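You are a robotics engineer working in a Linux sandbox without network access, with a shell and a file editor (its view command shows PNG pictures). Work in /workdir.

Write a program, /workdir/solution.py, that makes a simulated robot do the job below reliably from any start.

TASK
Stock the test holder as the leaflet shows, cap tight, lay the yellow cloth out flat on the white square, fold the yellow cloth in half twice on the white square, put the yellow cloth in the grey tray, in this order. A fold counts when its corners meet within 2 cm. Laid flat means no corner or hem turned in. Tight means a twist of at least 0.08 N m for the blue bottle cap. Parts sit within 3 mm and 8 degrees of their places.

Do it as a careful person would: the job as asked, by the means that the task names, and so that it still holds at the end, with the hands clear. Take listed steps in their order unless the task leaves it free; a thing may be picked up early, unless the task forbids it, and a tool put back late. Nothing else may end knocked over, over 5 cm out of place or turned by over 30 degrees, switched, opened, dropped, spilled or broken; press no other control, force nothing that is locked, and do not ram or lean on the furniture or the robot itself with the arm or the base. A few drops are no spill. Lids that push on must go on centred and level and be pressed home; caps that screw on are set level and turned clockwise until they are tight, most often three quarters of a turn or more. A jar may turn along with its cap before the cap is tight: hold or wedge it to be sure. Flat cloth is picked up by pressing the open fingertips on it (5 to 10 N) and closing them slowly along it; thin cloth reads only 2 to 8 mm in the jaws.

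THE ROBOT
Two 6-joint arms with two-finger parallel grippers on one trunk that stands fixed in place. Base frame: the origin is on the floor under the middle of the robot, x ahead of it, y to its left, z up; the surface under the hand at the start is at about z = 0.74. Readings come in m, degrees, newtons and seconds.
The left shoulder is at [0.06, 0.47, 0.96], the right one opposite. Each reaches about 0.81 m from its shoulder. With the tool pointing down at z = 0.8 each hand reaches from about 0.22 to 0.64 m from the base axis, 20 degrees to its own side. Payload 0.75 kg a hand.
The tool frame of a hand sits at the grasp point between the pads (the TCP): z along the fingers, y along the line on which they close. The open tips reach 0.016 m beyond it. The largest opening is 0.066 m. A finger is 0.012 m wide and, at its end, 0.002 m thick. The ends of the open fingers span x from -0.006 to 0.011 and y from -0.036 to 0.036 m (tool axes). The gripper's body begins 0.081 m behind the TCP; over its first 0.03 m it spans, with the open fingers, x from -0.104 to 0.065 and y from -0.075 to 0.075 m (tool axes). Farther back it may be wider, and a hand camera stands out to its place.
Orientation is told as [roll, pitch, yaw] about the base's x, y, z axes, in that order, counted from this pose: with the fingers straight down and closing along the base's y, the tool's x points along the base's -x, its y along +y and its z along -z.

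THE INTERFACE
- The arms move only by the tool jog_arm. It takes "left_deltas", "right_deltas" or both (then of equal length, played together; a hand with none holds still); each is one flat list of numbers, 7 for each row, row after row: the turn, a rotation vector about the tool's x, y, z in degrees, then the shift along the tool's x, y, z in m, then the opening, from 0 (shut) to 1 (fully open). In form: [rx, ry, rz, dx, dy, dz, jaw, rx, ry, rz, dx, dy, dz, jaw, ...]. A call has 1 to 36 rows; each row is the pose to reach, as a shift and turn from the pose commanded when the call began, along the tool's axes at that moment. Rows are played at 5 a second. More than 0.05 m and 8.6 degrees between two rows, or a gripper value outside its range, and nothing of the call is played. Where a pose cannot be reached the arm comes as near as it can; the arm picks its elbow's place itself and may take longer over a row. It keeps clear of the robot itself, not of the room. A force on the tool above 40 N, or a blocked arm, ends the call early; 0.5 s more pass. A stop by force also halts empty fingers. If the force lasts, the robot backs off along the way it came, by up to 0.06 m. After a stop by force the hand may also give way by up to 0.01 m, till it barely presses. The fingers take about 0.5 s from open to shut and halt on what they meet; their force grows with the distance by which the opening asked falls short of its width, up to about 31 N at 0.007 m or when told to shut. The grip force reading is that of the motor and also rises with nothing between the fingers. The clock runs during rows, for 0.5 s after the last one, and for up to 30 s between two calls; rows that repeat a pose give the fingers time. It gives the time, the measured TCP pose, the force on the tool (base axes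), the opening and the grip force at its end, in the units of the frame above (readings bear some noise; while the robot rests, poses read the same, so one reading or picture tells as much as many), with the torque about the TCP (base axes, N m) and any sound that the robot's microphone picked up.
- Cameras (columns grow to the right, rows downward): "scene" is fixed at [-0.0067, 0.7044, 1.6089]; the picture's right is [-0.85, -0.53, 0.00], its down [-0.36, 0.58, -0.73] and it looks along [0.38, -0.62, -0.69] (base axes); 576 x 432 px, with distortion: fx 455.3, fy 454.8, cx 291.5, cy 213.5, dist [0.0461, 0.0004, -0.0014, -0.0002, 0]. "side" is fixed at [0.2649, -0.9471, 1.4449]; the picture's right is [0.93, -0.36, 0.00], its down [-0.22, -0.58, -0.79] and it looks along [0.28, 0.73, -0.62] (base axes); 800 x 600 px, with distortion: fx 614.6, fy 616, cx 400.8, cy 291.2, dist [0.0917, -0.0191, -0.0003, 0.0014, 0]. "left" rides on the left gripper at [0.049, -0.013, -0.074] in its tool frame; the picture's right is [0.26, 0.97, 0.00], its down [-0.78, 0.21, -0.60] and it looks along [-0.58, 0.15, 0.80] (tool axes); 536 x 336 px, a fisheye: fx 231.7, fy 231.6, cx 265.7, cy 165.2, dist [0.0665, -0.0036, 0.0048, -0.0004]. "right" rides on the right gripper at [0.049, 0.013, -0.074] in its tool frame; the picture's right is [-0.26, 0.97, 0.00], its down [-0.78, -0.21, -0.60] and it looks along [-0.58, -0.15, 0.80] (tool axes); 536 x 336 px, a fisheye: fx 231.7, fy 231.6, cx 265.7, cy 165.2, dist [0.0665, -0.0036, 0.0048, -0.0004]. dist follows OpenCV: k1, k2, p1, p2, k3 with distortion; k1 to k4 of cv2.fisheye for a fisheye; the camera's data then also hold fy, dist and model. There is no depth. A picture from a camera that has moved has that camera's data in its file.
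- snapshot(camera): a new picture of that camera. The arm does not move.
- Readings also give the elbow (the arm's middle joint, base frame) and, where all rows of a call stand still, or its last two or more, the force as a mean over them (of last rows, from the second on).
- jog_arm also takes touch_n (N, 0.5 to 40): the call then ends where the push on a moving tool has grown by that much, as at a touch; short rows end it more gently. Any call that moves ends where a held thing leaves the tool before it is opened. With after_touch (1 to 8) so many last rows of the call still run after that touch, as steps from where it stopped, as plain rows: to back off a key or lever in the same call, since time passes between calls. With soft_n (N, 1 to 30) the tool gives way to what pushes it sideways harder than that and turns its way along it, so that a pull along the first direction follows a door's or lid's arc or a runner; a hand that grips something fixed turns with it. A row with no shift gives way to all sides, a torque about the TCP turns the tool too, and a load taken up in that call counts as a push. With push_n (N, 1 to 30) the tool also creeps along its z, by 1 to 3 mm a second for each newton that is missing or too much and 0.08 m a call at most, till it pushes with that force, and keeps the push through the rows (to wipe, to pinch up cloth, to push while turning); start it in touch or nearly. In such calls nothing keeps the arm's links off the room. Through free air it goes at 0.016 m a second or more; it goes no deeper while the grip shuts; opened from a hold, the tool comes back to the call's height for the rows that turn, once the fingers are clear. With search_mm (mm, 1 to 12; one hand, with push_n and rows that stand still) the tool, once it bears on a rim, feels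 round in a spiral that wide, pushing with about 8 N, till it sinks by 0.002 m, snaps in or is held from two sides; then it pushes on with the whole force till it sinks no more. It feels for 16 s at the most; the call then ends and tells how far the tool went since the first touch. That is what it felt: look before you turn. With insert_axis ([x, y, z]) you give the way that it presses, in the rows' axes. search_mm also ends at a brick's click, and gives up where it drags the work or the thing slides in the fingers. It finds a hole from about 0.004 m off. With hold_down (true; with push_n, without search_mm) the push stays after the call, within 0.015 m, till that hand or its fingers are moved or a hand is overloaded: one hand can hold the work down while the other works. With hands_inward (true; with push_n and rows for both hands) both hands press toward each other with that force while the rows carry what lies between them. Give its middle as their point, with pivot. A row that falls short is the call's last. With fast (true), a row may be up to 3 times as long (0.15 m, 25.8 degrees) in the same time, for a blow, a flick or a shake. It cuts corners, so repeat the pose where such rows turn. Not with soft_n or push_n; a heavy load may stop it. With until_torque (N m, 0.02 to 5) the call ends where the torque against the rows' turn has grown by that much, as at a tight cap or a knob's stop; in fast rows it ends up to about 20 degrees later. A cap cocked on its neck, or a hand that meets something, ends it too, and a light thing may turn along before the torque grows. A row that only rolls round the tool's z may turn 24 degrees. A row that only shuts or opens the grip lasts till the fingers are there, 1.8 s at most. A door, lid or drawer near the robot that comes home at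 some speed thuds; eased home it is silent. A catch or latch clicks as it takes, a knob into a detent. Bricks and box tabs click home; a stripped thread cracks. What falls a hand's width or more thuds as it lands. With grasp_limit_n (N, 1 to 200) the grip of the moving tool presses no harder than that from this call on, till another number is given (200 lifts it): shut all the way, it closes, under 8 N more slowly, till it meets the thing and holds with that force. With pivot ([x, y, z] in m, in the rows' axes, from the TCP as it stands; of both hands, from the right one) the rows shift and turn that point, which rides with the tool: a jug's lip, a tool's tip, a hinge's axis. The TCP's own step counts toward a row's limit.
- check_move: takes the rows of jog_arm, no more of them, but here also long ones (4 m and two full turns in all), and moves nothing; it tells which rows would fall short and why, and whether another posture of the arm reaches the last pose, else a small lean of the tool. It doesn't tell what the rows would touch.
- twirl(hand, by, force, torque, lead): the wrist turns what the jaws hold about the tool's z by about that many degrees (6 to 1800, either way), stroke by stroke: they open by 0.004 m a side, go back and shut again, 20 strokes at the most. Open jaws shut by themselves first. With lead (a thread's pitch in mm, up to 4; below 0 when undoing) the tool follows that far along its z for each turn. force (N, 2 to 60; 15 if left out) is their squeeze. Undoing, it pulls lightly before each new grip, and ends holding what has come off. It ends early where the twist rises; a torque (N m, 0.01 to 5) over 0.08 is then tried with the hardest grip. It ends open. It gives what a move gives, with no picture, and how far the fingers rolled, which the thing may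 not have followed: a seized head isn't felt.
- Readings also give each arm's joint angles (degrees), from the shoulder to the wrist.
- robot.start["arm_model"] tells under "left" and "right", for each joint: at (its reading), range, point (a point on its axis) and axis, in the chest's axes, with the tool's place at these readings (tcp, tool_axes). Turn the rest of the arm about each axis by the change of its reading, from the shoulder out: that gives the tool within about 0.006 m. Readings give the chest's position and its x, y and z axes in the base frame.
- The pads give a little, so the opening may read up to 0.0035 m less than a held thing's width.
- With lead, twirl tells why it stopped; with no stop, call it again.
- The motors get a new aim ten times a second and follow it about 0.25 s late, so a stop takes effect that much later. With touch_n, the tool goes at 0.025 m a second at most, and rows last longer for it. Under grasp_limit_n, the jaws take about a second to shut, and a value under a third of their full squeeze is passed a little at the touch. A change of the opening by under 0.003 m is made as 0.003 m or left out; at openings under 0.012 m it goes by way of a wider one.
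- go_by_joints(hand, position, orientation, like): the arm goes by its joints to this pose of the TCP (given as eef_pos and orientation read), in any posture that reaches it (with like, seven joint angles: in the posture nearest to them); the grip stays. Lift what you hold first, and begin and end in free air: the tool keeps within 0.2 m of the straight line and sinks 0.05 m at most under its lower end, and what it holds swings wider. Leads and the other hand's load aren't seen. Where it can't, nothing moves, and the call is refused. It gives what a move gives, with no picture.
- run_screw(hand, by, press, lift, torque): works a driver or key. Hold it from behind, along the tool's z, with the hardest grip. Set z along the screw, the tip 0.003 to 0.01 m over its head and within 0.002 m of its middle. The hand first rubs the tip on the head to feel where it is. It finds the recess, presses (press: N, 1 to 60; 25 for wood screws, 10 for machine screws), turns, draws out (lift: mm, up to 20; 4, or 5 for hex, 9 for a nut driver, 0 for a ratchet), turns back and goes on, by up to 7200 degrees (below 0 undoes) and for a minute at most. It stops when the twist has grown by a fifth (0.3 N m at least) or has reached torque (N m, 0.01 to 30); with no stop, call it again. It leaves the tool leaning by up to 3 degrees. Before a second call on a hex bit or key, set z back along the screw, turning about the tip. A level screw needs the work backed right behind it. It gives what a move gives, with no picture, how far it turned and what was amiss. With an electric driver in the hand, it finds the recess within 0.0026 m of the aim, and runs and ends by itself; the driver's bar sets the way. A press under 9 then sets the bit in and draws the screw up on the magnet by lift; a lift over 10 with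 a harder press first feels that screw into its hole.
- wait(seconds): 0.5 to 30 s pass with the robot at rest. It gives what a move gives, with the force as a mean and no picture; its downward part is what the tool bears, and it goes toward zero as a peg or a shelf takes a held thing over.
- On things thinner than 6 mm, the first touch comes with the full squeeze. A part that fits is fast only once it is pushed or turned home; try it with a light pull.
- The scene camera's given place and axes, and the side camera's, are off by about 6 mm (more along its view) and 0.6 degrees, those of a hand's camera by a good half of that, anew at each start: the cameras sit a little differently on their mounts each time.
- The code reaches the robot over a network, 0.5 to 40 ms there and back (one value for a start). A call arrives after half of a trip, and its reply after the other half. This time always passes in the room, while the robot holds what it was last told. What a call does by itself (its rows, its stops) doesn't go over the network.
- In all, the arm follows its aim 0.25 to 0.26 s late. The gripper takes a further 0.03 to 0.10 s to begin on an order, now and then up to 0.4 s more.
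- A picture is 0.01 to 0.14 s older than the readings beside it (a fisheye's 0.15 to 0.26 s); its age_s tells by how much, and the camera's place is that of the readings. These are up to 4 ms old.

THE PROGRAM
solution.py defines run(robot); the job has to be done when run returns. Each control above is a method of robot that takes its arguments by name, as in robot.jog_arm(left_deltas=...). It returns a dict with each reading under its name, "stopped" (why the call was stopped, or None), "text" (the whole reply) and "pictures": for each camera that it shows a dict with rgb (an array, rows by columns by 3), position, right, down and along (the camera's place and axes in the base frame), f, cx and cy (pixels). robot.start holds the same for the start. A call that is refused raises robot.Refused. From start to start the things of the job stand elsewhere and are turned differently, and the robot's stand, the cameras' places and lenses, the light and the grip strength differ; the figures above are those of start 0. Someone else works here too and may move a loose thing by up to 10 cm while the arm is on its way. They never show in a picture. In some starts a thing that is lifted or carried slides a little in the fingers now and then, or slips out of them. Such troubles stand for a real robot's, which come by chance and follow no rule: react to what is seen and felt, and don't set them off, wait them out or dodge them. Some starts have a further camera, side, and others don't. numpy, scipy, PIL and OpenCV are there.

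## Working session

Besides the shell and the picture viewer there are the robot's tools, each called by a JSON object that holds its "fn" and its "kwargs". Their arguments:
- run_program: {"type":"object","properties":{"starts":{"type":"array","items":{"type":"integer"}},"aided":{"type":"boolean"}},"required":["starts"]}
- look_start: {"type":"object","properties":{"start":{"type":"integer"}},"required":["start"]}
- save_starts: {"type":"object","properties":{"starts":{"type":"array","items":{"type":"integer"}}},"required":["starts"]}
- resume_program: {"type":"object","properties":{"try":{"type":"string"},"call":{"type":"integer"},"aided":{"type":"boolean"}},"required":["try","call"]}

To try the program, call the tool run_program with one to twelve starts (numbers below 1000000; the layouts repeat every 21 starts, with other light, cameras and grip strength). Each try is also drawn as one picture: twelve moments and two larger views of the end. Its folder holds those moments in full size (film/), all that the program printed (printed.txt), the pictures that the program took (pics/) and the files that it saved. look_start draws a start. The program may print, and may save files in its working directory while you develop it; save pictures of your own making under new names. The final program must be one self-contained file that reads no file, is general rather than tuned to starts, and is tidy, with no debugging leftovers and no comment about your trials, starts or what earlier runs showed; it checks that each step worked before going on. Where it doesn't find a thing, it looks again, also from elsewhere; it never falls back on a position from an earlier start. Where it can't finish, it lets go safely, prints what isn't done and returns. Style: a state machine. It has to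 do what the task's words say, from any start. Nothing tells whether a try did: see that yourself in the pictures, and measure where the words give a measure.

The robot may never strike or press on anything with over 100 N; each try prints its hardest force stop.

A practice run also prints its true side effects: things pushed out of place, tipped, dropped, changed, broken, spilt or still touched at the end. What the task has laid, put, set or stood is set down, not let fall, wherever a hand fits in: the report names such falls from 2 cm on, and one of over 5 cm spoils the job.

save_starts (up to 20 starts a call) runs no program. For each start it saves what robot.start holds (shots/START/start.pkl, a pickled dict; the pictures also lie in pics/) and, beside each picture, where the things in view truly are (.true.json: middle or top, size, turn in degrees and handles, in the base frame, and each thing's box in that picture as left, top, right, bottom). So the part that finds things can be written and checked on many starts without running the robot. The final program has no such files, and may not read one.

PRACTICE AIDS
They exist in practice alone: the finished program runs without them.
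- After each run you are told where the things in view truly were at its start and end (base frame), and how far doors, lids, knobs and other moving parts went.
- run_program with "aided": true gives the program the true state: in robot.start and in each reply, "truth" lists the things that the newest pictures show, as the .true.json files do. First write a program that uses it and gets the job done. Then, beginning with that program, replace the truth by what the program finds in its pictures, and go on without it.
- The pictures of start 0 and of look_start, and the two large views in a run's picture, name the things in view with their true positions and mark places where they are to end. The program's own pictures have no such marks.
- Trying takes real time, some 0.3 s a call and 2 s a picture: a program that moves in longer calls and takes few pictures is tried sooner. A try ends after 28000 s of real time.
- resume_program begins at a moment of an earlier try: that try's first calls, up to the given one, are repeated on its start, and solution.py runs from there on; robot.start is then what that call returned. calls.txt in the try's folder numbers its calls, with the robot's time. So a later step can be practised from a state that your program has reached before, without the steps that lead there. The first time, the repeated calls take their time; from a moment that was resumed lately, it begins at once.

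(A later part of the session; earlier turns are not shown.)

```bash
cd /workdir; cat exp/dbg.py; cat tools/mock2.py; cat tools/build.py
```

```text
# ---- dev harness
import pickle, traceback, os, re, sys, time
np.set_printoptions(precision=3,suppress=True,linewidth=190,legacy='1.25') if int(np.__version__.split('.')[0])>1 else np.set_printoptions(precision=3,suppress=True,linewidth=190)
class Rec:
    def __init__(s,robot):
        s._r=robot; s.start=robot.start; s.Refused=robot.Refused; s.log=[]; s.tag=''; s.things={}; s.t=0; s.see(robot.start)
    def see(s,r):
        s.t=r.get('t',s.t)
        if r.get('truth') and r.get('pictures'): s.truth=r['truth']
    def __getattr__(s,name):
        if name=='truth': return None
        f=getattr(s._r,name)
        def call(**kw):
            try: r=f(**kw)
            except s.Refused as e:
                s.log.append((name,kw,{'refused':str(e)},s.tag)); raise
            q=dict(r); q['pictures']={c:{k:(cv2.imencode('.png',v)[1] if k=='rgb' else v) for k,v in p.items()} for c,p in r.get('pictures',{}).items()}
            if name!='snapshot' and not q['pictures']: q.pop('truth',None)
            s.see(r); s.log.append((name,kw,q,s.tag)); return r
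        return call
    def save(s): pickle.dump((s.start,s.log),open('log.pkl','wb'))
D=type('D',(),dict(rb=None,views=[],shots=[],job=None,states=[]))
def thing(name):
    r=[t for t in D.rb.truth or [] if t['name']==name]
    return r[0] if r else None
def mm(x): return (np.array(x)*1e3).round().astype(int).tolist()
def cloth_truth():
    c=thing('yellow cloth')
    if not c: return None
    C=np.array(c['own_corners']); d=sorted(norm(C[i]-C[j]) for i in range(4) for j in range(i)); e=sorted(norm((C[i]-C[j])[:2]) for i in range(4) for j in range(i))
    return 'open',c['lies_open'],'top',mm(c['top_z']-.74),'d3',mm(d),'dxy',mm(e),'z',mm(C[:,2]-.74)
def snapshot_job(job):
    """all that is needed to go on from here in a resumed run"""
    W=job.place; b=lambda x:(x.shape.name,x.foot,x.axis)
    return dict(x=W.estimate.x,cov=W.estimate.cov,bench=W.bench,clutter=W.clutter.astype(np.float16),heap=W.heap.astype(np.float16),bare=W.bare,fix=[(k.origin,k.axes) for k in (W.holder,W.tray,W.square)],
        loose=[b(x) for x in W.loose],seated=[W.goals.index(g) for g in W.seated],jaws=[a.jaw for a in W.arms],commands=[(a.command,a.astray) for a in W.arms],tried=list(job.spreading.tried),
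        job={k:getattr(job,k) for k in ('cap_tight','stowed','folds','surveys','misses','cloth_looks','cloth_at')})
def restore(job,c):
    W=job.place; W.estimate.x,W.estimate.cov=c['x'],c['cov']; W.calibrated=True
    for a in W.arms: a.offsets=W.estimate[a.hand+' joints']
    W.bench,W.clutter,W.heap,W.bare=c['bench'],c['clutter'].astype(float),c['heap'].astype(float),c['bare']
    W.holder,W.tray,W.square=[k(*v) for k,v in zip((Holder,Tray,Square),c['fix'])]
    W.loose=[Body({s.name:s for s in GRIP_HEIGHT}[n],f_,a_) for n,f_,a_ in c['loose']]
    W.goals=W.holder.stock(); W.seated=[W.goals[k] for k in c['seated']]
    job.__dict__.update(c['job']); job.spreading=Spreading(job.hands); job.spreading.tried=list(c['tried'])
def note(*a,views=None,state=None,fault=None,survey=None,carry=None,course=None,outline=None,job=None,snap=None):
    rb=D.rb
    if a: print('     ',*a)
    if views: D.views=views
    if state:
        rb.tag=state.__name__; J=state.__self__
        if rb.tag in ('choose_part','inspect_cloth','survey') and J.spreading:
            D.states.append((len(rb.log)+D.base,round(rb.t,1),rb.tag,snapshot_job(J)))
    if fault: print('FAULT',len(rb.log)+D.base,[(a.hand[0],a.reply['stopped'][:70]) for a in D.job.place.arms if a.reply.get('stopped')]); (isinstance(fault,Failed) or traceback.print_exc(file=sys.stdout))
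    if fault and not isinstance(fault,Failed): raise KeyboardInterrupt
    if survey:
        W=survey.place; print(len(rb.log)+D.base,rb.t,'SURVEY bench',round(W.bench,4),'sq',mm(W.square.origin[:2]),'aim',mm(survey.spreading.aim),'tray',mm(W.tray.origin[:2]),'seated',len(W.seated),' '.join(f"{b.shape.name}{mm(b.middle)}{round(angle_between(b.axis,UP)) or ''}" for b in W.loose).replace(', ',','))
    if carry:
        T=carry.transfer; print(len(rb.log)+D.base,rb.t,T.part.shape.name,T.arm.hand,mm(T.part.middle),'direct' if T.target is D.job.goal else mm(T.target.middle),'lean',[round(angle_between(x[1][:,2],-UP)) for x in (T.pick,T.place)],'askew',round(abs(90-angle_between(T.part.axis,T.pick[1][:,1]))))
    if course:
        C=course; print('  ',type(C).__name__,round(C.cost,1),[(p.arm.hand[0],mm(p.spot),round(wrap(p.heading))) for p in C.pinches],'turn',round(C.turn),'way',getattr(C,'way',''))
        if D.shots: D.shots[-1]['marks']+=[(p.spot,p.heading) for p in C.pinches]
    if snap: t=rb.tag; rb.tag='snap'; rb.snapshot(camera=snap.hand); rb.tag=t
    if outline:
        O=outline; a=O.axis_near(0); W=job.place
        print(len(rb.log)+D.base,rb.t,'CLOTH',O.folds(),round(O.share,2),'' if O.whole else 'PART',mm(O.centre),round(a),mm(O.widths(a)),mm(O.widths(a+90)),'gaps',mm(O.gaps),'sq',mm(np.abs(W.square.own(at_height(O.box,0))[:,:2]).max()),'tray',mm(np.abs(W.tray.own(at_height(O.box,0))[:,:2]).max()),'\n    true',*cloth_truth() or '')
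        g=CLOTH_GRID; tot=np.zeros(g.shape+(3,)); w=np.zeros(g.shape)
        for v in D.views:
            seen,rgb=g.look(v,W.bench+.003); k=(0.3/norm(at_height(g.xy[seen],.74)-v.t))**8; tot[seen]+=rgb*k[:,None]; w[seen]+=k
        D.shots.append(dict(im=np.clip(tot/(w[...,None]+1e-9),0,255).astype(np.uint8),border=O.border,centre=O.centre,area=O.share,true=thing('yellow cloth'),call=len(rb.log)+D.base,marks=[],mask=O.mask))
    if state and os.path.exists('/workdir/exp/stop.txt'):
        try: stop=eval(open('/workdir/exp/stop.txt').read() or 'False',dict(globals(),J=state.__self__,S=state.__name__,t=rb.t))
        except Exception: stop=False
        if stop: print('STOPPED'); raise KeyboardInterrupt
def run(robot):
    sys.stdout=open('out.txt','w',buffering=1); D.rb=rb=Rec(robot); D.base=0; st=int(re.search(r'start(\d+)',os.getcwd()).group(1))
    try:
        if robot.start['t']>1:
            import glob
            for f in sorted(glob.glob(f'/workdir/runs/*_start{st}/states.pkl'),reverse=True):
                start,S=pickle.load(open(f,'rb')); m=[x for x in S if abs(x[1]-robot.start['t'])<0.06]
                if m: break
            D.base,_,name,c=m[0]; rb.start=start; D.job=job=Job(rb); restore(job,c); r=rb.wait(seconds=0.5)
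            for a,j,(cmd,astray) in zip(job.place.arms,c['jaws'],c['commands']): a.read(r); a.jaw,a.command,a.astray=j,cmd,astray
            print('RESUMED',f,name); first=getattr(job,name); survey=job.survey
            def once(): del job.survey; return first
            once.__self__=job; job.survey=once
        else: D.job=job=Job(rb)
        job.run()
    except BaseException: traceback.print_exc(file=sys.stdout,limit=0 if isinstance(sys.exc_info()[1],KeyboardInterrupt) else None)
    finally:
        print('END',len(rb.log)+D.base,rb.t); rb.save(); pickle.dump(D.shots,open('shots.pkl','wb')); pickle.dump((dict(rb.start),D.states),open('states.pkl','wb'))
"""dry run of the cloth steps of solution.py on a kinematic mock: mock2.py run start"""
import sys,os,pickle,types,numpy as np
sys.path.insert(0,'/workdir/tools'); from mock import *
run,st=sys.argv[1],int(sys.argv[2]); start,S=pickle.load(open(f'/workdir/runs/{run}/states.pkl','rb')); c=S[-1][3]
os.makedirs('/tmp/mock',exist_ok=True); pickle.dump(dict(start=start,bench=c['bench'],x=c['x']),open('/workdir/cal/w999.pkl','wb'))
d=f'/tmp/mock/start{st}'; os.makedirs(d,exist_ok=True); os.chdir(d)
m=types.ModuleType('sol'); sys.modules['sol']=m; exec(compile(open('/workdir/solution.py').read(),'solution.py','exec'),m.__dict__)
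rb=Mock(999,[None]); reply=rb.reply
def with_truth():
    r=reply(); r['truth']=[dict(name='yellow cloth',own_corners=[[.4,0,.74]]*4,top_z=.75,lies_open=1)]; return r
rb.reply=with_truth; m.D.rb=R=m.Rec(rb); m.D.base=0; m.D.job=J=m.Job(R); m.restore(J,c); W=J.place; W.loose=[]; W.seated=list(W.goals); J.cap_tight=True; J.folds=-1; W.find_tray=lambda:None
aim,home=J.spreading.aim,J.spreading.home; J.spreading.tried=[]
def show(mask): rb.masks=[mask]; rb.k=0; J.cloth_at=CLOTH_GRID.xy[mask].mean(0); t=rb.t; s=J.inspect_cloth(); t1=rb.t; s(); print('  ->',s.__name__,round(t1-t),round(rb.t-t1))
show(rect(home,.19,.25)); show(rect(home-[.05,0],.226,.256)); show(rect(aim,.256,.256)); show(rect(aim-[.055,0],.128,.258)); show(rect(aim-[.055,.062],.132,.132)); show(rect(W.tray.origin[:2],.132,.132)); show(rect(W.tray.origin[:2],.132,.132)); J.cloth_at=W.tray.origin[:2]; J.uncover()
print('min gap',rb.mingap)
"""build.py: lib.py only; build.py dev [files]: solution.py with the harness; build.py final: the clean program"""
import sys,glob,re
txt=''.join(open(p).read() for p in sorted(glob.glob('/workdir/src/[a-y]_*.py')))
open('/workdir/lib.py','w').write(txt+'\n\ndef note(*a,**k):\n    if a and VERBOSE: print("   ",*a)\nVERBOSE=False\n')
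if len(sys.argv)>1:
    if sys.argv[1]=='final': txt=re.sub(r'^ *note\(.*\n','',txt,flags=re.M)
    else: txt+=''.join(open(a).read() for a in ['/workdir/exp/dbg.py']+sys.argv[2:])
    compile(txt,'solution.py','exec')
    open('/workdir/solution.py','w').write(txt)
```

```bash
cd /workdir; sed -n 1,420p src/i_cloth.py
```

```text
# ---------------------------------------------------------------- seeing the cloth

CLOTH_GRID = Grid([0.18, -0.72], [0.76, 0.54], 0.002)
CLOTH_SIDE = 0.25


def flat(heading):
    return toward(heading)[:2]


class Tip:
    """A pointed place of the cloth's outline, and how much it differs from a corner that lies flat."""

    def __init__(self, point, inward, oddness):
        self.point, self.inward, self.oddness = point, inward, oddness


class Outline:
    """The cloth as seen from above."""

    def __init__(self, views, z):
        grid = CLOTH_GRID
        yellow, seen = np.ones(grid.shape, np.float32), np.zeros(grid.shape, bool)
        for view in views:
            sees, rgb = grid.look(view, z)
            yellow[sees] = np.minimum(yellow[sees], likeness("cloth", rgb))
            seen |= sees
        patches, count = ndimage.label(ndimage.binary_opening((yellow > 0.5) & seen, np.ones((3, 3))))
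        sizes = np.bincount(patches.ravel())[1:]
        if not count or sizes.max() * grid.cell ** 2 < 0.003:
            raise Moved("the cloth is not to be seen")
        self.mask = ndimage.binary_fill_holes(ndimage.binary_closing(patches == 1 + sizes.argmax(), iterations=2))
        self.whole = seen[ndimage.binary_dilation(self.mask, iterations=2)].mean() > 0.998
        self.measure()

    def measure(self):
        grid = CLOTH_GRID
        self.share, self.centre = self.mask.sum() * (grid.cell / CLOTH_SIDE) ** 2, grid.xy[self.mask].mean(0)
        self.inside = (ndimage.distance_transform_edt(self.mask) - ndimage.distance_transform_edt(~self.mask)) * grid.cell
        border = max(cv2.findContours(self.mask.astype(np.uint8), cv2.RETR_EXTERNAL, cv2.CHAIN_APPROX_NONE)[0], key=len)
        self.border = border[:, 0] * grid.cell + grid.low
        self.box = cv2.boxPoints(cv2.minAreaRect(self.border.astype(np.float32))).astype(float)
        self.sides = norm(self.box[1:3] - self.box[:2]) + grid.cell
        self.gaps = norm(self.box[:, None] - self.border).min(1)
        self.tips = self.find_tips()

    def depth_at(self, X):
        return CLOTH_GRID.read(self.inside + 1, X) - 1

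    def reach(self, point, heading):
        """How far the cloth goes on from a point."""
        steps = np.arange(0.0, 0.4, 0.001)
        return steps[np.argmax(self.depth_at(point + steps[:, None] * flat(heading)) < 0)]

    def axis_near(self, heading):
        """The heading along a side of the cloth that comes nearest to a given one."""
        return heading + wrap(4 * (heading_of(self.box[1] - self.box[0]) - heading)) / 4

    def widths(self, heading):
        """The cloth's length along a heading, near its one side, in the middle and near its other side."""
        spots = [self.centre + flat(heading + side) * max(self.reach(self.centre, heading + side) - 0.025, 0) * abs(side) / 90
                 for side in (90, 0, -90)]
        return np.array([self.reach(spot, heading) + self.reach(spot, heading + 180) for spot in spots])

    def lies_flat(self, lenient):
        """Whether four whole hems show, skewed or not. If lenient, the very tip of a corner may stand up."""
        corners = np.array([self.border[np.argmax(self.border @ flat(self.axis_near(0) + turn))] for turn in (45, 135, 225, 315)])
        hems, depths = norm(corners - np.roll(corners, 1, 0)), self.depth_at(np.linspace(corners, np.roll(corners, 1, 0), 30)[2:-2])
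        shortest, bulge = (0.2325, 0.017) if lenient else (0.239, 0.0125)
        return self.share > 1.0 and hems.min() > shortest and -0.015 < depths.min() and depths.max() < bulge

    def folds(self, lenient):
        """How many times the cloth is neatly folded in half: 0 if it lies flat, None if it is in disorder."""
        widths = np.array([self.widths(self.axis_near(0) + turn) for turn in (0, 90)])
        halved = widths.mean(1) < 0.75 * CLOTH_SIDE
        if not halved.any():
            return 0 if self.lies_flat(lenient) else None
        least, most = np.where(halved, 0.113, 0.238), np.where(halved, 0.141 if halved.all() else 0.137, 0.27)
        return int(halved.sum()) if np.all((least < widths.min(1)) & (widths.max(1) < most)) and self.gaps.max() < 0.017 else None

    def midway(self, point, heading):
        """The middle of the cloth on a line through a point."""
        return point + flat(heading) * (self.reach(point, heading) - self.reach(point, heading + 180)) / 2

    def find_tips(self):
        lengths = np.r_[0, np.cumsum(norm(np.diff(self.border, axis=0)))]
        border = np.stack([np.interp(np.arange(0, lengths[-1], 0.002), lengths, column) for column in self.border.T], 1)
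        smooth, angles = ndimage.gaussian_filter1d(border, 1.0, axis=0, mode="wrap"), []
        for reach in (26, 13):
            back, ahead = (unit(np.roll(smooth, k, 0) - smooth) for k in (reach, -reach))
            inward = unit(back + ahead)
            angles.append(np.where(self.depth_at(smooth + 0.008 * inward) > 0.002,
                                   np.degrees(np.arccos(np.clip(np.sum(back * ahead, 1), -1, 1))), 180))
        sharpest = (angles[1] == ndimage.minimum_filter1d(angles[1], 25, mode="wrap")) & (angles[1] < 150)
        return [Tip(border[k], inward[k], (abs(angles[0][k] - 93) + abs(angles[1][k] - 96)) / 40) for k in np.flatnonzero(sharpest)]

    def spot_near(self, point, closing, opening):
        """The place nearest to a point where both fingertips, closing along a heading, come down on cloth."""
        spots = CLOTH_GRID.xy[self.mask]
        spots = spots[norm(spots - point) < 0.08]
        half = flat(closing) * opening / 2
        good = np.minimum(self.depth_at(spots + half), self.depth_at(spots - half)) > 0.009
        return spots[good][np.argmin(norm(spots[good] - point))] if good.any() else None

    def hems(self, tried):
        """Pairs of tips that may be the ends of one hem, with a cost for each, the likeliest first.
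        Tips at the places that have been tried count as less likely."""
        pairs = []
        for first, second in itertools.combinations(self.tips, 2):
            span = second.point - first.point
            across = (self.border - first.point) @ unit([-span[1], span[0]])
            beyond = min(across.max(), -across.min())
            length = (norm(span) - CLOTH_SIDE) / (0.02 if norm(span) > CLOTH_SIDE else 0.1 - 0.08 * self.share)
            again = sum(norm(tip.point - xy) < 0.06 for tip in (first, second) for xy in tried) * (0.3 + 0.9 * ramp(self.share, 0.9, 0.7))
            if norm(span) > 0.12:
                pairs.append((min(first.oddness, 2) + min(second.oddness, 2) + abs(length) + beyond / 0.02 + again, first, second))
        return sorted(pairs, key=lambda pair: pair[0])


class Overlap:
    """Where the once folded cloth lay when it was folded again, which tells how far its upper half misses the lower."""

    BACK, ROUNDING = 0.04, 0.005

    def __init__(self, before):
        self.along = along = before.axis_near(-90)
        middle = before.midway(before.centre, along + 90)
        self.length = before.reach(middle, along) + before.reach(middle, along + 180)
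        self.end = middle + flat(along) * before.reach(middle, along)
        self.point = self.end - flat(along) * self.BACK + flat(along + 90) * 0.03
        self.edges = self.reaches(before)
        self.edges[2] = self.length / 2 - self.ROUNDING - self.edges[0]

    def reaches(self, outline):
        return np.array([outline.reach(self.point, self.along + turn) for turn in (0, 90, 180, 270)])

    def miss(self, after):
        """A half that lies too far shows beyond the old edge; one that lies short leaves the fold half as far behind."""
        ahead, left, back, right = self.reaches(after) - self.edges
        note("edges", np.array([ahead, left, back, right]) * 1e3)
        return flat(self.along) * (ahead if ahead > 0.004 else min(-2 * back, 0.0)) + flat(self.along + 90) * (max(left, 0) - max(right, 0))


# ---------------------------------------------------------------- handling the cloth

class Pinch:
    """Where a hand takes the cloth; its fingers close across the heading. `inward` leads to more of the cloth."""

    def __init__(self, hands, arm, spot, heading, inward):
        self.arm, self.spot, self.heading, self.inward = arm, spot, heading, at_height(unit(inward), 0.0)
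        self.cost, self.pose = hands.pose(arm, hands.point(spot), heading, level=True)
        if self.pose and hands.place.clearance([self.pose], hands.OPENING, cloth=False)[0] < 0.004:
            self.cost, self.pose = np.inf, None


class Straddle:
    """One fingertip presses on a spot of the folded cloth, while the other, lower by a drop, moves toward it or away."""

    MOST_TILT = 14.0

    def __init__(self, hands, arm, spot, inward, side, drop, span):
        self.hands, self.arm, self.spot, self.inward, self.drop, self.span = hands, arm, spot, toward(inward), drop, span
        self.heading, self.sense, self.middle = inward + side, -np.sign(side), hands.point(spot, abs(drop) / 2)
        self.cost, self.shut = hands.pose(arm, self.middle, self.heading, True, self.tilt_at(0.0))
        self.pose = self.shut and self.pose_at(span)
        if self.pose and (arm.joints_for(*self.pose, margin=1.0) is None
                          or hands.place.clearance([self.pose], span, cloth=False)[0] < 0.004):
            self.cost, self.pose = np.inf, None

    def tilt_at(self, opening):
        return self.sense * np.clip(np.degrees(np.arctan2(self.drop, opening + 0.002)), -self.MOST_TILT, self.MOST_TILT)

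    def pose_at(self, opening):
        (p, R), T = self.shut, rotation(toward(self.heading) * np.radians(self.tilt_at(opening) - self.tilt_at(0.0)))
        return self.middle + T @ (p - self.middle) - self.inward * opening / 2, T @ R

    def push_at(self, opening, force):
        return self.arm.command_to_push(self.arm.joints_for(*self.pose_at(opening), margin=-9.0), force)

    def scrape_to(self, goal, force):
        """Open or shut the fingers slowly, pushing with a force."""
        arm = self.arm
        while True:
            openings = np.r_[np.linspace(arm.opening, goal, 2 + int(abs(goal - arm.opening) / 0.004))[1:], goal]
            if play({arm: [self.push_at(opening, force) for opening in openings]}, goal):
                return
            arm.check_stop()
            arm.jaw = arm.opening / arm.MAX_OPENING


class EdgePinch(Straddle):
    """Takes all layers at an edge: the outer fingertip scrapes over the bench and pushes them up into a ridge."""

    OUTSIDE, INSIDE, PUSH, DRAG = 0.005, 0.04, 6.5, 2.5

    def __init__(self, hands, arm, edge, inward, side, drop):
        super().__init__(hands, arm, edge + flat(inward) * self.INSIDE, inward, side, drop, self.OUTSIDE + self.INSIDE)

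    def take(self):
        hands, arm = self.hands, self.arm
        hands.place.park(hands.place.other(arm))
        hands.approach({arm: (self.pose[0] + UP * 0.06, self.pose[1])}, self.span)
        hands.shift({arm: self.pose}, UP * 0.004, step=0.015)
        play({arm: [self.push_at(self.span, -UP * self.PUSH)]})
        self.scrape_to(0.0, self.inward * self.DRAG - UP * self.PUSH)
        arm.grip(0.0, rows=2)
        note("shut", (hands.tip(arm) - at_height(self.spot, hands.place.bench)) * 1e3, arm.opening, arm.squeeze)


class Stroke(Straddle):
    """Smooths a pinched edge out: one fingertip holds the layers down, and the other brushes over them to the edge."""

    START, RISE, PUSH = 0.004, 0.007, 4.0

    @classmethod
    def plan(cls, hands, edge, heading):
        strokes = [cls(hands, arm, edge - flat(heading + change) * Arm.MAX_OPENING, heading + change + 180, side, -cls.RISE, Arm.MAX_OPENING)
                   for change in (0, 10, -10, 20, -20) for arm in hands.place.arms for side in (90, -90)]
        for stroke in strokes:
            stroke.cost += angle_between(stroke.inward, -toward(heading)) / 10 + 2 * norm(stroke.arm.pose[0] - stroke.middle)
        return Course.best((stroke for stroke in strokes if stroke.pose and stroke.arm.path_through(stroke.way_in(), start=stroke.pose)),
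                           "smooth the cloth", 20)

    def way_in(self):
        p, R = self.pose_at(self.START)
        return [(p + self.inward * back + UP * height, R) for back, height in ((0.03, 0.06), (0.03, 0.018), (0.0, 0.011), (0.0, 0.0))]

    def run(self):
        hands, arm, way = self.hands, self.arm, self.way_in()
        hands.place.park(hands.place.other(arm))
        hands.approach({arm: way[0]}, self.START)
        hands.lead({arm: way[1:]}, step=0.012)
        play({arm: [self.push_at(self.START, -UP * self.PUSH)]})
        note("pressed", (hands.tip(arm) - hands.point(self.spot)) * 1e3)
        self.scrape_to(self.span, -UP * self.PUSH)
        note("stroked", (hands.tip(arm) - hands.point(self.spot) + self.inward * self.span / 2) * 1e3)
        hands.shift({arm: self.pose}, UP * 0.055 + self.inward * 0.01, step=0.02)


class Hands:
    """Handles cloth, with one hand or with both side by side."""

    OPENING, PUSH, THINNEST = 0.046, 4.0, 0.001
    TIP, TIP_WIDTH = np.array([0.004, 0.0, 0.016]), 0.0085

    def __init__(self, place):
        self.place = place

    def point(self, xy, height=0.0):
        return at_height(xy, self.place.bench + height)

    def pose(self, arm, tip, heading, level, tilt=0.0):
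        """The cost and the pose that bring the fingertips to a point, closing across a heading. If `level`, the
        line between them is tilted about that heading by no more than the given angle."""
        best, way = (np.inf, None), heading if level else arm.heading_to(tip)
        steepest = 55 + 29 * ramp(tip[2] - self.place.bench, 0.03, 0.12)
        for lean in np.arange(steepest, -40 if level else 0, -2):
            R = tool_axes(way, lean, heading - way)
            if R[2, 0] > np.sin(np.radians(steepest - 14)) and steepest < 70:
                continue
            R = rotation(toward(heading) * np.radians(tilt)) @ R
            p = tip - R @ self.TIP + UP * abs(R[2, 0]) * self.TIP_WIDTH / 2
            q = arm.joints_for(p, R)
            cost = np.inf if q is None else arm.strain(q) + (lean / 45) ** 2 + 0.2 - 0.9 * R[:, 2] @ toward(arm.heading_to(tip))
            if cost < best[0]:
                best = cost, (p, R)
        return best

    def tip(self, arm):
        p, R = arm.pose
        return p + R @ self.TIP

    def pinches(self, arm, outline, point, heading):
        """The ways to pinch the cloth near a point, the best first; it is best with the given heading."""
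        ways = []
        for change in (0, 22, -22, 45, -45, 68, -68, 90):
            spot = outline.spot_near(point, heading + change + 90, self.OPENING)
            for flip in (0, 180) if spot is not None else ():
                ways.append(Pinch(self, arm, spot, heading + change + flip, spot - point))
                ways[-1].cost += abs(change) / 25 + (norm(spot - point) - self.OPENING / 2 - 0.01) / 0.02
        return sorted((pinch for pinch in ways if pinch.pose), key=lambda pinch: pinch.cost)

    def approach(self, poses, opening):
        """Take each hand to a pose, whichever has to go first."""
        for attempt in range(4):
            try:
                for arm in list(poses)[::(-1) ** attempt]:
                    self.place.travel(arm, poses[arm], opening=opening)
                return
            except Blocked:
                if attempt == 3:
                    raise
                if attempt > 0:
                    self.place.park_both()

    def lead(self, ways, **options):
        """Lead the hands through their poses, and on to the last even if the cloth slips."""
        while not move(ways, **options):
            for arm in ways:
                arm.check_stop()
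            arm, way = next(iter(ways.items()))
            nearest = int(np.argmin([norm(p - arm.pose[0]) for p, _ in way]))
            note("lead stopped", arm.reply["stopped"][8:40], [(a.opening, a.squeeze) for a in ways])
            ways = {arm: way[nearest:] for arm, way in ways.items()}

    def shift(self, poses, vector, **options):
        self.lead({arm: [(p + vector, R)] for arm, (p, R) in poses.items()}, **options)

    def nip(self, poses, opening):
        """Press the open fingertips on the cloth, close them slowly along it and lift them a little."""
        self.shift(poses, UP * 0.003, step=0.015)
        pushes = {arm: [arm.command_to_push(arm.joints_for(*pose, margin=-9.0), -UP * self.PUSH)] for arm, pose in poses.items()}
        play(pushes)
        while not play({arm: push * (1 + int(max(arm.opening for arm in poses) / 0.004)) for arm, push in pushes.items()}, 0.0):
            for arm in poses:
                arm.check_stop()
                arm.jaw = arm.opening / arm.MAX_OPENING
        self.shift(poses, UP * 0.012, step=0.006, rest=2)
        note("took", opening, [(arm.hand[0], arm.opening) for arm in poses])

    def take(self, pinches, retry):
        """Pinch the cloth up with each hand; one that comes up empty may try again with a wider span."""
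        poses = {pinch.arm: pinch.pose for pinch in pinches}
        if len(poses) == 1:
            self.place.park(self.place.other(*poses))
        self.approach({arm: (p + UP * 0.06, R) for arm, (p, R) in poses.items()}, self.OPENING)
        self.nip(poses, self.OPENING)
        for pinch in pinches if retry else ():
            arm, (p, R) = pinch.arm, pinch.pose
            if arm.opening < self.THINNEST and arm.joints_for(p + pinch.inward * 0.01, R) is not None:
                arm.move([(p + UP * 0.03, R)])
                arm.grip(self.OPENING + 0.012)
                self.nip({arm: (p + pinch.inward * 0.01, R)}, self.OPENING + 0.012)
        if min(arm.opening for arm in poses) < self.THINNEST:
            self.open_out(poses)
            raise Moved("the fingers did not get hold of the cloth")

    def open_out(self, poses, ends=None):
        """Open the fingertips lightly pressed down, which flattens what they pinched; they may glide on meanwhile."""
        def at(share, *heights):
            return {arm: [(p + UP * height, R) for height in heights for p, R in [between(pose, (ends or poses)[arm], share)]]
                    for arm, pose in poses.items()}

        self.lead(at(0.0, -0.006), step=0.005)
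        self.lead(at(0.15, -0.006), step=0.012, opening=0.014)
        self.lead(at(0.55, -0.006), step=0.006, rest=0 if ends else 4, opening=self.OPENING + 0.003)
        if ends:
            self.lead(at(1.0, -0.006), step=0.008)
        self.lead(at(0.9, 0.015, 0.06), step=0.02)

    def stretch(self):
        """Draw the hands apart until the cloth between them is taut. Gives their distance."""
        left, right = arms = self.place.arms
        poses, span = [arm.pose for arm in arms], self.tip(left) - self.tip(right)
        for more in np.arange(0.016, 0.33 - norm(span), 0.016):
            self.lead({arm: [(p + unit(span) * more * share, R)] for arm, (p, R), share in zip(arms, poses, (0.5, -0.5))})
            short = norm(span) + more - norm(self.tip(left) - self.tip(right))
            if short > 0.011 or min(left.opening, right.opening) < self.THINNEST:
                break
        note("stretch", round(norm(span), 3), round(norm(self.tip(left) - self.tip(right)), 3), left.opening, right.opening)
        return norm(self.tip(left) - self.tip(right))

    def look(self, centre, z=0.003):
        """The cloth's outline, seen from both sides if it can be."""
        place, views, stands = self.place, [], {}
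        for arm in place.arms:
            side = np.sign(arm.chain.shoulder[1])
            way = np.array([centre[0] - 0.08, centre[1] + 0.19 * side, 0.0]) - at_height(arm.chain.shoulder, 0.0)
            if norm(way) < 0.66:
                stands[arm] = at_height(arm.chain.shoulder + unit(way) * np.clip(norm(way), 0.28, 0.52), place.bench + 0.28)
            else:
                place.park(arm)
        for lean in (8, 32):
            self.approach({arm: (p, tool_axes(heading_of(centre - p[:2]) - 12 * np.sign(arm.chain.shoulder[1]), lean))
                           for arm, p in stands.items()}, Arm.MAX_OPENING)
            views += [place.look(arm) for arm in stands]
        note(views=views)
        return Outline(views, place.bench + z)

    def find(self, spots, z):
        """The cloth's whole outline, looked for at one place after another."""
        for spot in spots:
            with contextlib.suppress(Moved):
                outline = self.look(spot, z)
                return outline if outline.whole else self.look(outline.centre, z)
        raise Moved("the cloth is not to be seen")


class Course:
    """A way to take the cloth with one hand or two, carry it, and lay it down so that it trails behind them.

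    A station is the point between the hands, its height, the share of the turn that they have made, and maybe a tilt.
    """

    def __init__(self, hands, pinches, turn):
        self.hands, self.pinches, self.turn = hands, pinches, turn
        self.here = np.mean([pinch.spot for pinch in pinches], 0)
        self.width = 2 * norm(pinches[0].spot - self.here)
        self.cost = sum(pinch.cost for pinch in pinches) + abs(turn) / 100

    def ways(self, stations, width):
        """Each hand's poses at some stations, and the cost of the worst of them."""
        hands, ways, worst = self.hands, {pinch.arm: [] for pinch in self.pinches}, 0.0
        for (xy, height, share, *tilt), pinch in itertools.product(stations, self.pinches):
            aside = about("z", self.turn * share) @ at_height(unit(pinch.spot - self.here), 0.0) * width / 2
            cost, pose = hands.pose(pinch.arm, hands.point(xy, height) + aside, pinch.heading + self.turn * share,
                                    height < 0.035 or bool(tilt), *tilt)
            if pose is None:
                return None, np.inf
            ways[pinch.arm].append(pose)
            worst = max(worst, cost)
        return ways, worst

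    def works(self, ways, starts):
        """Whether the hands can go through their poses, clear of things and of each other."""
        if not ways or min(self.hands.place.clearance(way, self.hands.OPENING, cloth=False).min() for way in ways.values()) < 0.002:
            return False
        counts = np.max([arm.rows_needed(way, 0.05, starts[arm]) for arm, way in ways.items()], axis=0)
```

```bash
cd /workdir; sed -n 421,800p src/i_cloth.py
```

```text
        paths = [arm.path_through(way, counts, starts[arm]) for arm, way in ways.items()]
        if any(path is None for path in paths):
            return False
        return len(ways) == 1 or min(Arm.gap_to(*ways, *pair) for pair in zip(*paths)) > 0.015

    def rate(self, stations, width=None):
        """Add the cost of going through some stations; it is endless where that cannot be done."""
        ways, cost = self.ways([(self.here, 0.001, 0.0)] + stations, width or self.width) if self.cost < np.inf else (None, 0)
        self.cost += cost if self.works(ways, {pinch.arm: pinch.pose for pinch in self.pinches}) else np.inf

    def follow(self, stations, width, step):
        self.hands.lead(self.ways(stations, width)[0], step=step)
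        note(*["slipped"] * int(min(pinch.arm.opening for pinch in self.pinches) < self.hands.THINNEST))

    def poses_at(self, station, width):
        return {arm: way[0] for arm, way in self.ways([station], width)[0].items()}

    @staticmethod
    def best(courses, what, most=4):
        """The cheapest of the first few courses that can be run."""
        usable = list(itertools.islice((course for course in courses if course.cost < np.inf), most))
        if not usable:
            raise NoWay(f"the hands find no way to {what}")
        return min(usable, key=lambda course: course.cost)


class Draw(Course):
    """Draws the cloth by its edge along a heading to a point. The strip beyond the fingers hangs down, so they
    stay above it, land with a step back, and open as they glide on: then it is not turned under."""

    GLIDE, BACK_STEP = 0.065, 0.012

    def landing(self, edge, heading):
        self.way = flat(heading)
        self.end = edge - self.way * (self.hands.OPENING / 2 - 0.003)
        self.touch = self.end - self.way * self.GLIDE
        return [(self.touch + self.way * self.BACK_STEP, 0.032, 1.0), (self.touch, 0.003, 1.0)]

    def glide_end(self):
        return [(self.end, 0.0, 1.0)]

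    def let_go(self, width):
        self.hands.open_out(self.poses_at((self.touch, 0.0, 1.0), width), self.poses_at(*self.glide_end(), width))


class Tow(Draw):
    """Draws the cloth over the bench by one tip, which also pulls it out to its length."""

    def __init__(self, hands, pinch, end):
        heading = heading_of(end - pinch.spot)
        super().__init__(hands, [pinch], np.clip(wrap(heading + 180 - heading_of(pinch.inward)), -45, 45))
        self.middle = end - flat(heading) * 0.14
        landing = self.landing(end, heading)
        run = self.touch - self.here
        self.stations = [(self.here, 0.04, 0.0), (self.here + 0.45 * run, np.clip(norm(run) / 2, 0.04, 0.1), 0.5)] + landing
        self.rate(self.stations + self.glide_end())

    @classmethod
    def plan(cls, hands, outline, goal, tried):
        way, options = unit(goal - outline.centre), []
        for arm, tip in itertools.product(hands.place.arms, outline.tips):
            end = goal + way * 0.15
            end = end - flat(arm.heading_to(end)) * max(arm.distance_to(end) - 0.66, 0)
            gain = min((tip.point - outline.centre) @ way, 0.1) + 0.5 * (end - goal) @ way
            cost = 0.3 * tip.oddness - gain / 0.02 + 2 * sum(norm(tip.point - xy) < 0.04 for xy in tried)
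            if arm.distance_to(tip.point) < 0.74 and (end - tip.point) @ way > 0.06:
                options += [(cost + pinch.cost, pinch, end) for pinch in hands.pinches(arm, outline, tip.point, heading_of(tip.inward) + 90)[:4]]
        return cls.best((cls(hands, pinch, end) for _, pinch, end in sorted(options, key=lambda option: option[0])), "get at the cloth", 1)

    def run(self):
        self.hands.take(self.pinches, retry=True)
        self.follow(self.stations, 0.0, 0.03)
        self.let_go(0.0)


class Lay(Draw):
    """Lifts the cloth by two tips, stretches it between the hands, and lays it down toward the robot or away from it."""

    HEIGHT = 0.27

    def __init__(self, hands, outline, pinches, home):
        span = pinches[0].spot - pinches[1].spot
        super().__init__(hands, pinches, wrap(90 - heading_of(span)))
        self.away = (outline.centre - self.here) @ flat(-self.turn) < 0
        heading, self.middle = (0, home) if self.away else (180, np.array([hands.place.square.origin[0] - 0.055, home[1]]))
        aloft = home - [0.02, 0.0]
        self.rise = [(self.here, 0.05, 0.0), (0.7 * self.here + 0.3 * aloft, 0.16, 0.3), (aloft, self.HEIGHT - 0.02, 1.0)]
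        landing = self.landing(self.middle + flat(heading) * CLOTH_SIDE / 2, heading)
        for run in (0.26, 0.24, 0.23, 0.22, 0.21):
            start = self.touch - self.way * run
            start[0] = np.clip(start[0], 0.26, 0.61)
            self.fall = [(start, self.HEIGHT, 1.0), (start + self.way * 0.015, 0.205, 1.0)] + landing
            if self.ways(self.fall, max(self.width, 0.2))[0]:
                break
        self.rate(self.rise + self.fall + self.glide_end(), max(self.width, 0.2))

    @classmethod
    def plan(cls, hands, outline, tips, home):
        options = []
        for ends in (tips, tips[::-1]):
            along = heading_of(ends[0].point - ends[1].point)
            if abs(wrap(90 - along)) < 125:
                options += itertools.product(*(hands.pinches(arm, outline, tip.point, along)[:5] for arm, tip in zip(hands.place.arms, ends)))
        options = [pair for pair in sorted(options, key=lambda pair: pair[0].cost + pair[1].cost)
                   if Arm.gap_to(*hands.place.arms, *(pinch.arm.joints_for(*pinch.pose) for pinch in pair)) > 0.02]
        return cls.best((cls(hands, outline, pair, home) for pair in options[:10]), "lay the cloth down", 1)

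    def run(self):
        hands = self.hands
        hands.take(self.pinches, retry=True)
        self.follow(self.rise, self.width, 0.035)
        width = hands.stretch() + 0.002
        if not self.works(self.ways(self.fall + self.glide_end(), width)[0], {arm: arm.pose for arm in hands.place.arms}):
            width = max(self.width, 0.2)
        self.follow(self.fall[:-1], width, 0.028)
        self.follow(self.fall[-1:], width, 0.01)
        self.let_go(width)


class Lift(Course):
    """Lifts the heaped cloth clear of everything and sets it down elsewhere."""

    def __init__(self, hands, pinch, middle):
        super().__init__(hands, [pinch], 0.0)
        self.middle, arm = middle, pinch.arm
        over = [xy - flat(arm.heading_to(xy)) * max(arm.distance_to(xy) - 0.6, 0) for xy in (self.here, middle)]
        self.stations = [(self.here, 0.1, 0.0), (over[0], 0.3, 0.0), (over[1], 0.3, 0.0), (middle, 0.04, 0.0)]
        self.rate(self.stations)

    @classmethod
    def plan(cls, hands, outline, middle):
        pinches = [pinch for arm in hands.place.arms for pinch in hands.pinches(arm, outline, outline.centre, arm.heading_to(outline.centre))]
        return cls.best((cls(hands, pinch, middle) for pinch in sorted(pinches, key=lambda pinch: pinch.cost)), "lift the cloth", 1)

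    def run(self):
        self.hands.take(self.pinches, retry=False)
        self.follow(self.stations, 0.0, 0.03)
        self.hands.lead(self.ways([(self.middle, 0.1, 0.0)], 0.0)[0], step=0.012, opening=Arm.MAX_OPENING)


class Slide(Course):
    """Presses the shut fingertips on the cloth and draws it along, or only its upper half if it is folded."""

    INSIDE, PUSH, DRAG, TRAIL = 0.02, 3.5, 3.0, 0.22
    HALF_DIAGONAL = CLOTH_SIDE / np.sqrt(2)

    def __init__(self, hands, pinch, end, turn=0.0, middle=None):
        super().__init__(hands, [pinch], turn)
        self.end, self.middle = end, middle
        self.rate([(end, 0.0, 1.0), (end, 0.06, 1.0)])

    @classmethod
    def between(cls, hands, spot, end, *outcome):
        arm = min(hands.place.arms, key=lambda arm: max(arm.distance_to(spot), arm.distance_to(end)))
        for heading in arm.heading_to((spot + end) / 2) + np.array([0, 30, -30]):
            yield cls(hands, Pinch(hands, arm, spot, heading, spot - end), end, *outcome)

    @classmethod
    def options(cls, tip, outward, aim, least):
        """The slides by a corner, each with a cost for what it leaves to be done. The cloth swings in as a trailer does."""
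        spot = tip.point - flat(outward) * cls.INSIDE
        for swerve, run in itertools.product(np.arange(-24, 25, 4), np.arange(least, 0.2, 0.005)):
            turn = swerve - 2 * np.degrees(np.arctan(np.tan(np.radians(swerve / 2)) * np.exp(-run / cls.TRAIL)))
            end, diagonals = spot + run * flat(outward + swerve), np.array([flat(outward + turn + side) for side in (0, 90)])
            middle = end - diagonals[0] * (cls.HALF_DIAGONAL - cls.INSIDE)
            short, long = np.sort(np.abs(diagonals @ (aim - middle)))
            cost = short / 0.01 + 3 * ramp(long, 0.003, 0.025) + (long + run) / 0.1 + abs(wrap(4 * (outward + turn - 45))) / 12
            yield cost + abs(swerve) / 20, spot, end, turn, middle, middle + cls.HALF_DIAGONAL * np.vstack([diagonals, -diagonals])

    @classmethod
    def by_corner(cls, hands, outline, aim, lies_flat):
        """Bring the open cloth toward an aim; if it is not flat yet, far enough to pull its hems out."""
        place, options = hands.place, []
        for tip in (tip for tip in outline.tips if tip.oddness < 0.8):
            outward = outline.axis_near(heading_of(-tip.inward) - 45) + 45
            options += [(cost + 2 * tip.oddness * (not lies_flat), *rest) for cost, *rest in cls.options(tip, outward, aim, 0.015 if lies_flat else 0.07)]

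        def courses():
            for _, spot, end, turn, middle, corners in sorted(options, key=lambda option: option[0]):
                hems = hands.point(np.linspace(corners, np.roll(corners, 1, 0), 8), 0.008)
                if (any(max(arm.distance_to(spot), arm.distance_to(end)) < 0.72 for arm in place.arms)
                        and place.room_at(hems, cloth=False).min() > 0 and place.square.own(hems)[..., 0].min() > -Square.HALF - 0.04):
                    yield from cls.between(hands, spot, end, turn, middle)

        return cls.best(itertools.islice(courses(), 90), "slide the cloth", 1)

    def run(self):
        hands, pinch = self.hands, self.pinches[0]
        arm, force, beyond = pinch.arm, -UP * self.PUSH - pinch.inward * self.DRAG, np.zeros(3)
        hands.place.park(hands.place.other(arm))
        hands.approach({arm: (pinch.pose[0] + UP * 0.05, pinch.pose[1])}, 0.004)
        hands.shift({arm: pinch.pose}, UP * 0.003, step=0.015)
        arm.bear(arm.joints_for(*pinch.pose, margin=-9.0), -UP * self.PUSH)
        note("pressed", (hands.tip(arm) - hands.point(pinch.spot)) * 1e3)
        for _ in range(4):
            hands.shift(self.poses_at((self.end, 0.0, 1.0), 0.0), beyond, step=0.01, force=force)
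            short = at_height(self.end - hands.tip(arm)[:2], 0.0)
            note("short", short * 1e3)
            if -short @ pinch.inward < 0.003:
                break
            beyond = beyond + short
        hands.lead(self.ways([(self.end, 0.02, 1.0), (self.end, 0.06, 1.0)], 0.0)[0], step=0.025)


class Spreading:
    """Chooses the steps that lead to a flat cloth on the square. It is opened up at a home where both hands reach
    it well, and slid from there to its aim."""

    def __init__(self, hands):
        self.hands, self.tried = hands, []
        self.steps = self.slides = 0
        self.was_flat = False
        square = hands.place.square.origin[:2]
        for share in np.linspace(0, 1, 5):
            self.aim = square - [0.02 * share, 0.006 + 0.016 * share]
            if hands.pose(hands.place.arms[1], hands.point(self.aim - [0.0, 0.1]), 90, True)[1]:
                break
        self.home = np.array([min(square[0] + 0.015, 0.45), min(self.aim[1] - 0.06, 0.04)])

    @property
    def lenient(self):
        """A corner's tip that keeps standing up after many steps, or that a slide has raised, is let be."""
        return self.steps > 6 or self.was_flat

    def slide(self, outline, lies_flat):
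        if outline.share > 0.8 and abs(outline.axis_near(0)) < 25 and self.slides < (6 if lies_flat else 1):
            with contextlib.suppress(NoWay):
                return Slide.by_corner(self.hands, outline, self.aim, lies_flat)

    def lay(self, outline):
        """The likeliest way to lay the cloth out by one of its hems; toward the robot is better than away from it."""
        best = np.inf, None
        for cost, *tips in outline.hems(self.tried)[:5] if norm(outline.centre - self.home) < 0.13 or outline.share > 0.6 else ():
            if cost > min(best[0] - 1, 7):
                break
            with contextlib.suppress(Failed):
                lay = Lay.plan(self.hands, outline, tips, self.home)
                best = min(best, (cost + 0.4 * lay.cost + 1.8 * lay.away * ramp(outline.share, 0.4, 0.7), lay), key=lambda option: option[0])
        return best[1]

    def fetch(self, outline):
        """A way to bring the cloth home: it is lifted off the tray, or drawn over the bench."""
        middle = self.home if norm(outline.centre - self.home) > 0.05 else self.home + [0.0, 0.08]
        if np.abs(self.hands.place.tray.own(self.hands.point(outline.centre))[:2]).max() < Tray.HALF + 0.03:
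            return Lift.plan(self.hands, outline, middle)
        return Tow.plan(self.hands, outline, middle, self.tried)

    def step(self, outline):
        """Do the next step. Gives where the cloth should then be."""
        lies_flat = outline.lies_flat(self.lenient)
        course = lies_flat and self.slide(outline, True) or self.lay(outline)
        if not course or isinstance(course, Lay) and course.away:
            course = self.slide(outline, lies_flat) or course or self.fetch(outline)
        note(course=course)
        self.slides = self.slides + 1 if isinstance(course, Slide) else 0
        self.steps, self.was_flat = self.steps + 1, lies_flat and self.slides > 0
        self.tried += [pinch.spot for pinch in course.pinches]
        course.run()
        self.tried = [self.hands.tip(pinch.arm)[:2] for pinch in course.pinches]
        return course.middle


class Fold(Course):
    """Lifts the cloth along its middle, so that its halves hang together, and lays them down along a heading."""

    def __init__(self, hands, pinches, turn, heading, edge):
        super().__init__(hands, pinches, turn)
        self.way, hang = flat(heading), CLOTH_SIDE / 2 - hands.OPENING / 2
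        self.end = edge - self.way * hands.OPENING / 2
        start = self.end - self.way * (hang + 0.06)
        self.rise = [(self.here, 0.03, 0.0), (self.here, hang + 0.02, 0.0), (start, hang + 0.03, 1.0)]
        self.fall = [(self.end - self.way * 0.02, 0.024, 1.0), (self.end, 0.01, 1.0)]
        self.leave = [(self.end + self.way * ahead, height, 1.0) for ahead, height in ((0.01, 0.01), (0.028, 0.01), (0.028, 0.06))]
        self.rate(self.rise + self.fall + self.leave)

    @classmethod
    def first(cls, hands, outline, middle):
        """Both hands take the ends of the fold line; the fold comes to lie toward the robot."""
        along, choices = outline.axis_near(0), []
        for arm, side in zip(hands.place.arms, (along + 90, along - 90)):
            spot = outline.midway(outline.centre + flat(side) * (outline.reach(outline.centre, side) - 0.025), along)
            spot = spot + flat(side) * (min(outline.reach(spot + flat(along) * hands.OPENING * half, side) for half in (0.5, -0.5)) - 0.012)
            choices.append([Pinch(hands, arm, spot, side + change + flip, -flat(side)) for change in (0, 8, -8, 16, -16) for flip in (0, 180)])
            for pinch in choices[-1]:
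                pinch.cost += abs(wrap(2 * (pinch.heading - side))) / 24
        pairs = sorted(itertools.product(*choices), key=lambda pair: pair[0].cost + pair[1].cost)
        edge = middle - [CLOTH_SIDE / 2 - 0.005, 0.0]
        return cls.best((cls(hands, pair, -along, 180, edge) for pair in pairs[:12]), "fold the cloth", 2)

    def run(self):
        hands = self.hands
        hands.take(self.pinches, retry=False)
        self.follow(self.rise, self.width + 0.004, 0.02)
        self.follow(self.fall, self.width + 0.004, 0.018)
        hands.lead(self.ways(self.leave[:1], self.width + 0.004)[0], opening=0.02)
        hands.lead(self.ways(self.leave[1:], self.width + 0.004)[0], step=0.012)


class Flip(Course):
    """Takes one end of the once folded cloth and lays it over on the other."""

    DROP, OFF_MIDDLE, SHORT = 0.0014, 0.012, 0.0

    def __init__(self, hands, pinch, edge, length):
        super().__init__(hands, [pinch], 0.0)
        end = length - pinch.INSIDE - self.SHORT

        def stations(*rows):
            return [(edge + pinch.inward[:2] * run, height, 0.0, tilt * pinch.sense) for run, height, tilt in rows]

        self.over = stations((pinch.INSIDE, 0.012, 12), (pinch.INSIDE + 0.03, 0.05, 12), (length / 2, 0.068, 10))
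        self.down = stations((end - 0.035, 0.048, 4), (end - 0.008, 0.022, 4), (end, 0.014, 4))
        self.leave = stations((end - 0.015, 0.02, 4), (end - 0.005, 0.07, 4))
        self.rate(self.over + self.down + self.leave)

    @classmethod
    def plan(cls, hands, outline):
        along = outline.axis_near(-90)
        middle = outline.midway(outline.centre, along + 90) + flat(along + 90) * cls.OFF_MIDDLE
        back, ahead = outline.reach(middle, along + 180), outline.reach(middle, along)
        edge = middle - flat(along) * back
        pinches = [EdgePinch(hands, arm, edge, along, side, cls.DROP) for arm in hands.place.arms for side in (90, -90)]
        return cls.best((cls(hands, pinch, edge, back + ahead) for pinch in pinches), "fold the cloth again", 2)

    def run(self):
        hands, pinch = self.hands, self.pinches[0]
        pinch.take()
        self.follow(self.over, 0.0, 0.015)
        self.follow(self.down, 0.0, 0.012)
        hands.lead(self.ways(self.leave[:1], 0.0)[0], step=0.006, opening=0.06)
        hands.lead(self.ways(self.leave[1:], 0.0)[0], step=0.02)


class Stow(Course):
    """Takes the folded cloth by an edge, and lays it into the tray along a heading, the same side up."""

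    DROP, ALL_LAYERS = 0.0016, 0.0045

    def __init__(self, hands, pinch, length, heading):
        super().__init__(hands, [pinch], wrap(heading + 180 - heading_of(pinch.inward)))
        inward, way, hang, tilt = pinch.inward[:2], flat(heading), length - pinch.INSIDE, pinch.tilt_at(0.0)
        tray = hands.place.tray.origin[:2]
        rim, end = tray - way * Tray.HALF, tray + way * (length / 2 - pinch.INSIDE + 0.003)
        self.rise = [(self.here, 0.012, 0.0, tilt), (self.here + inward * 0.012, 0.05, 0.0, tilt / 2)]
        self.carry = [(self.here + inward * 0.01 - [0.0, 0.07], 0.05, 0.3), (rim - way * 0.18, 0.05, 1.0)]
        self.fall = [(rim - way * 0.05, 0.055, 1.0), (rim + way * 0.02, 0.055, 1.0), (end - way * 0.02, 0.03, 1.0), (end, 0.014, 1.0)]
        self.leave = [(end + way * 0.012, 0.009, 1.0), (end + way * 0.012, 0.07, 1.0)]
        self.rate(self.rise + self.carry + self.fall + self.leave)

    @classmethod
    def plan(cls, hands, outline):
        arm = min(hands.place.arms, key=lambda arm: arm.distance_to(hands.place.tray.origin))
        inward, heading = outline.axis_near(0), wrap(4 * heading_of(hands.place.tray.axes[:, 0])) / 4 - 90
        options = []
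        for aside in (0.0, 0.008, 0.016, 0.024):
            middle = outline.midway(outline.centre, inward + 90) - flat(inward + 90) * aside
            back, ahead = outline.reach(middle, inward + 180), outline.reach(middle, inward)
            for side in (90, -90):
                pinch = EdgePinch(hands, arm, middle - flat(inward) * back, inward, side, cls.DROP)
                pinch.cost += aside / 0.01
                options += [(pinch, back + ahead, heading)] * bool(pinch.pose)
        options.sort(key=lambda option: option[0].cost)
        return cls.best((cls(hands, *option) for option in options), "reach the tray")

    def run(self):
        hands, pinch = self.hands, self.pinches[0]
        pinch.take()
        self.follow(self.rise[:1], 0.0, 0.012)
        if pinch.arm.opening < self.ALL_LAYERS:
            hands.lead({pinch.arm: [(pinch.pose[0] + UP * 0.008, pinch.pose[1])]}, step=0.005, opening=pinch.span)
            hands.shift({pinch.arm: pinch.pose}, UP * 0.06)
            raise Moved("the fingers did not get all the layers")
        self.follow(self.rise[1:], 0.0, 0.012)
        self.follow(self.carry, 0.0, 0.025)
        self.follow(self.fall, 0.0, 0.012)
        hands.lead(self.ways(self.leave[:1], 0.0)[0], opening=0.04, rest=3)
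        hands.lead(self.ways(self.leave[1:], 0.0)[0], step=0.015)
```

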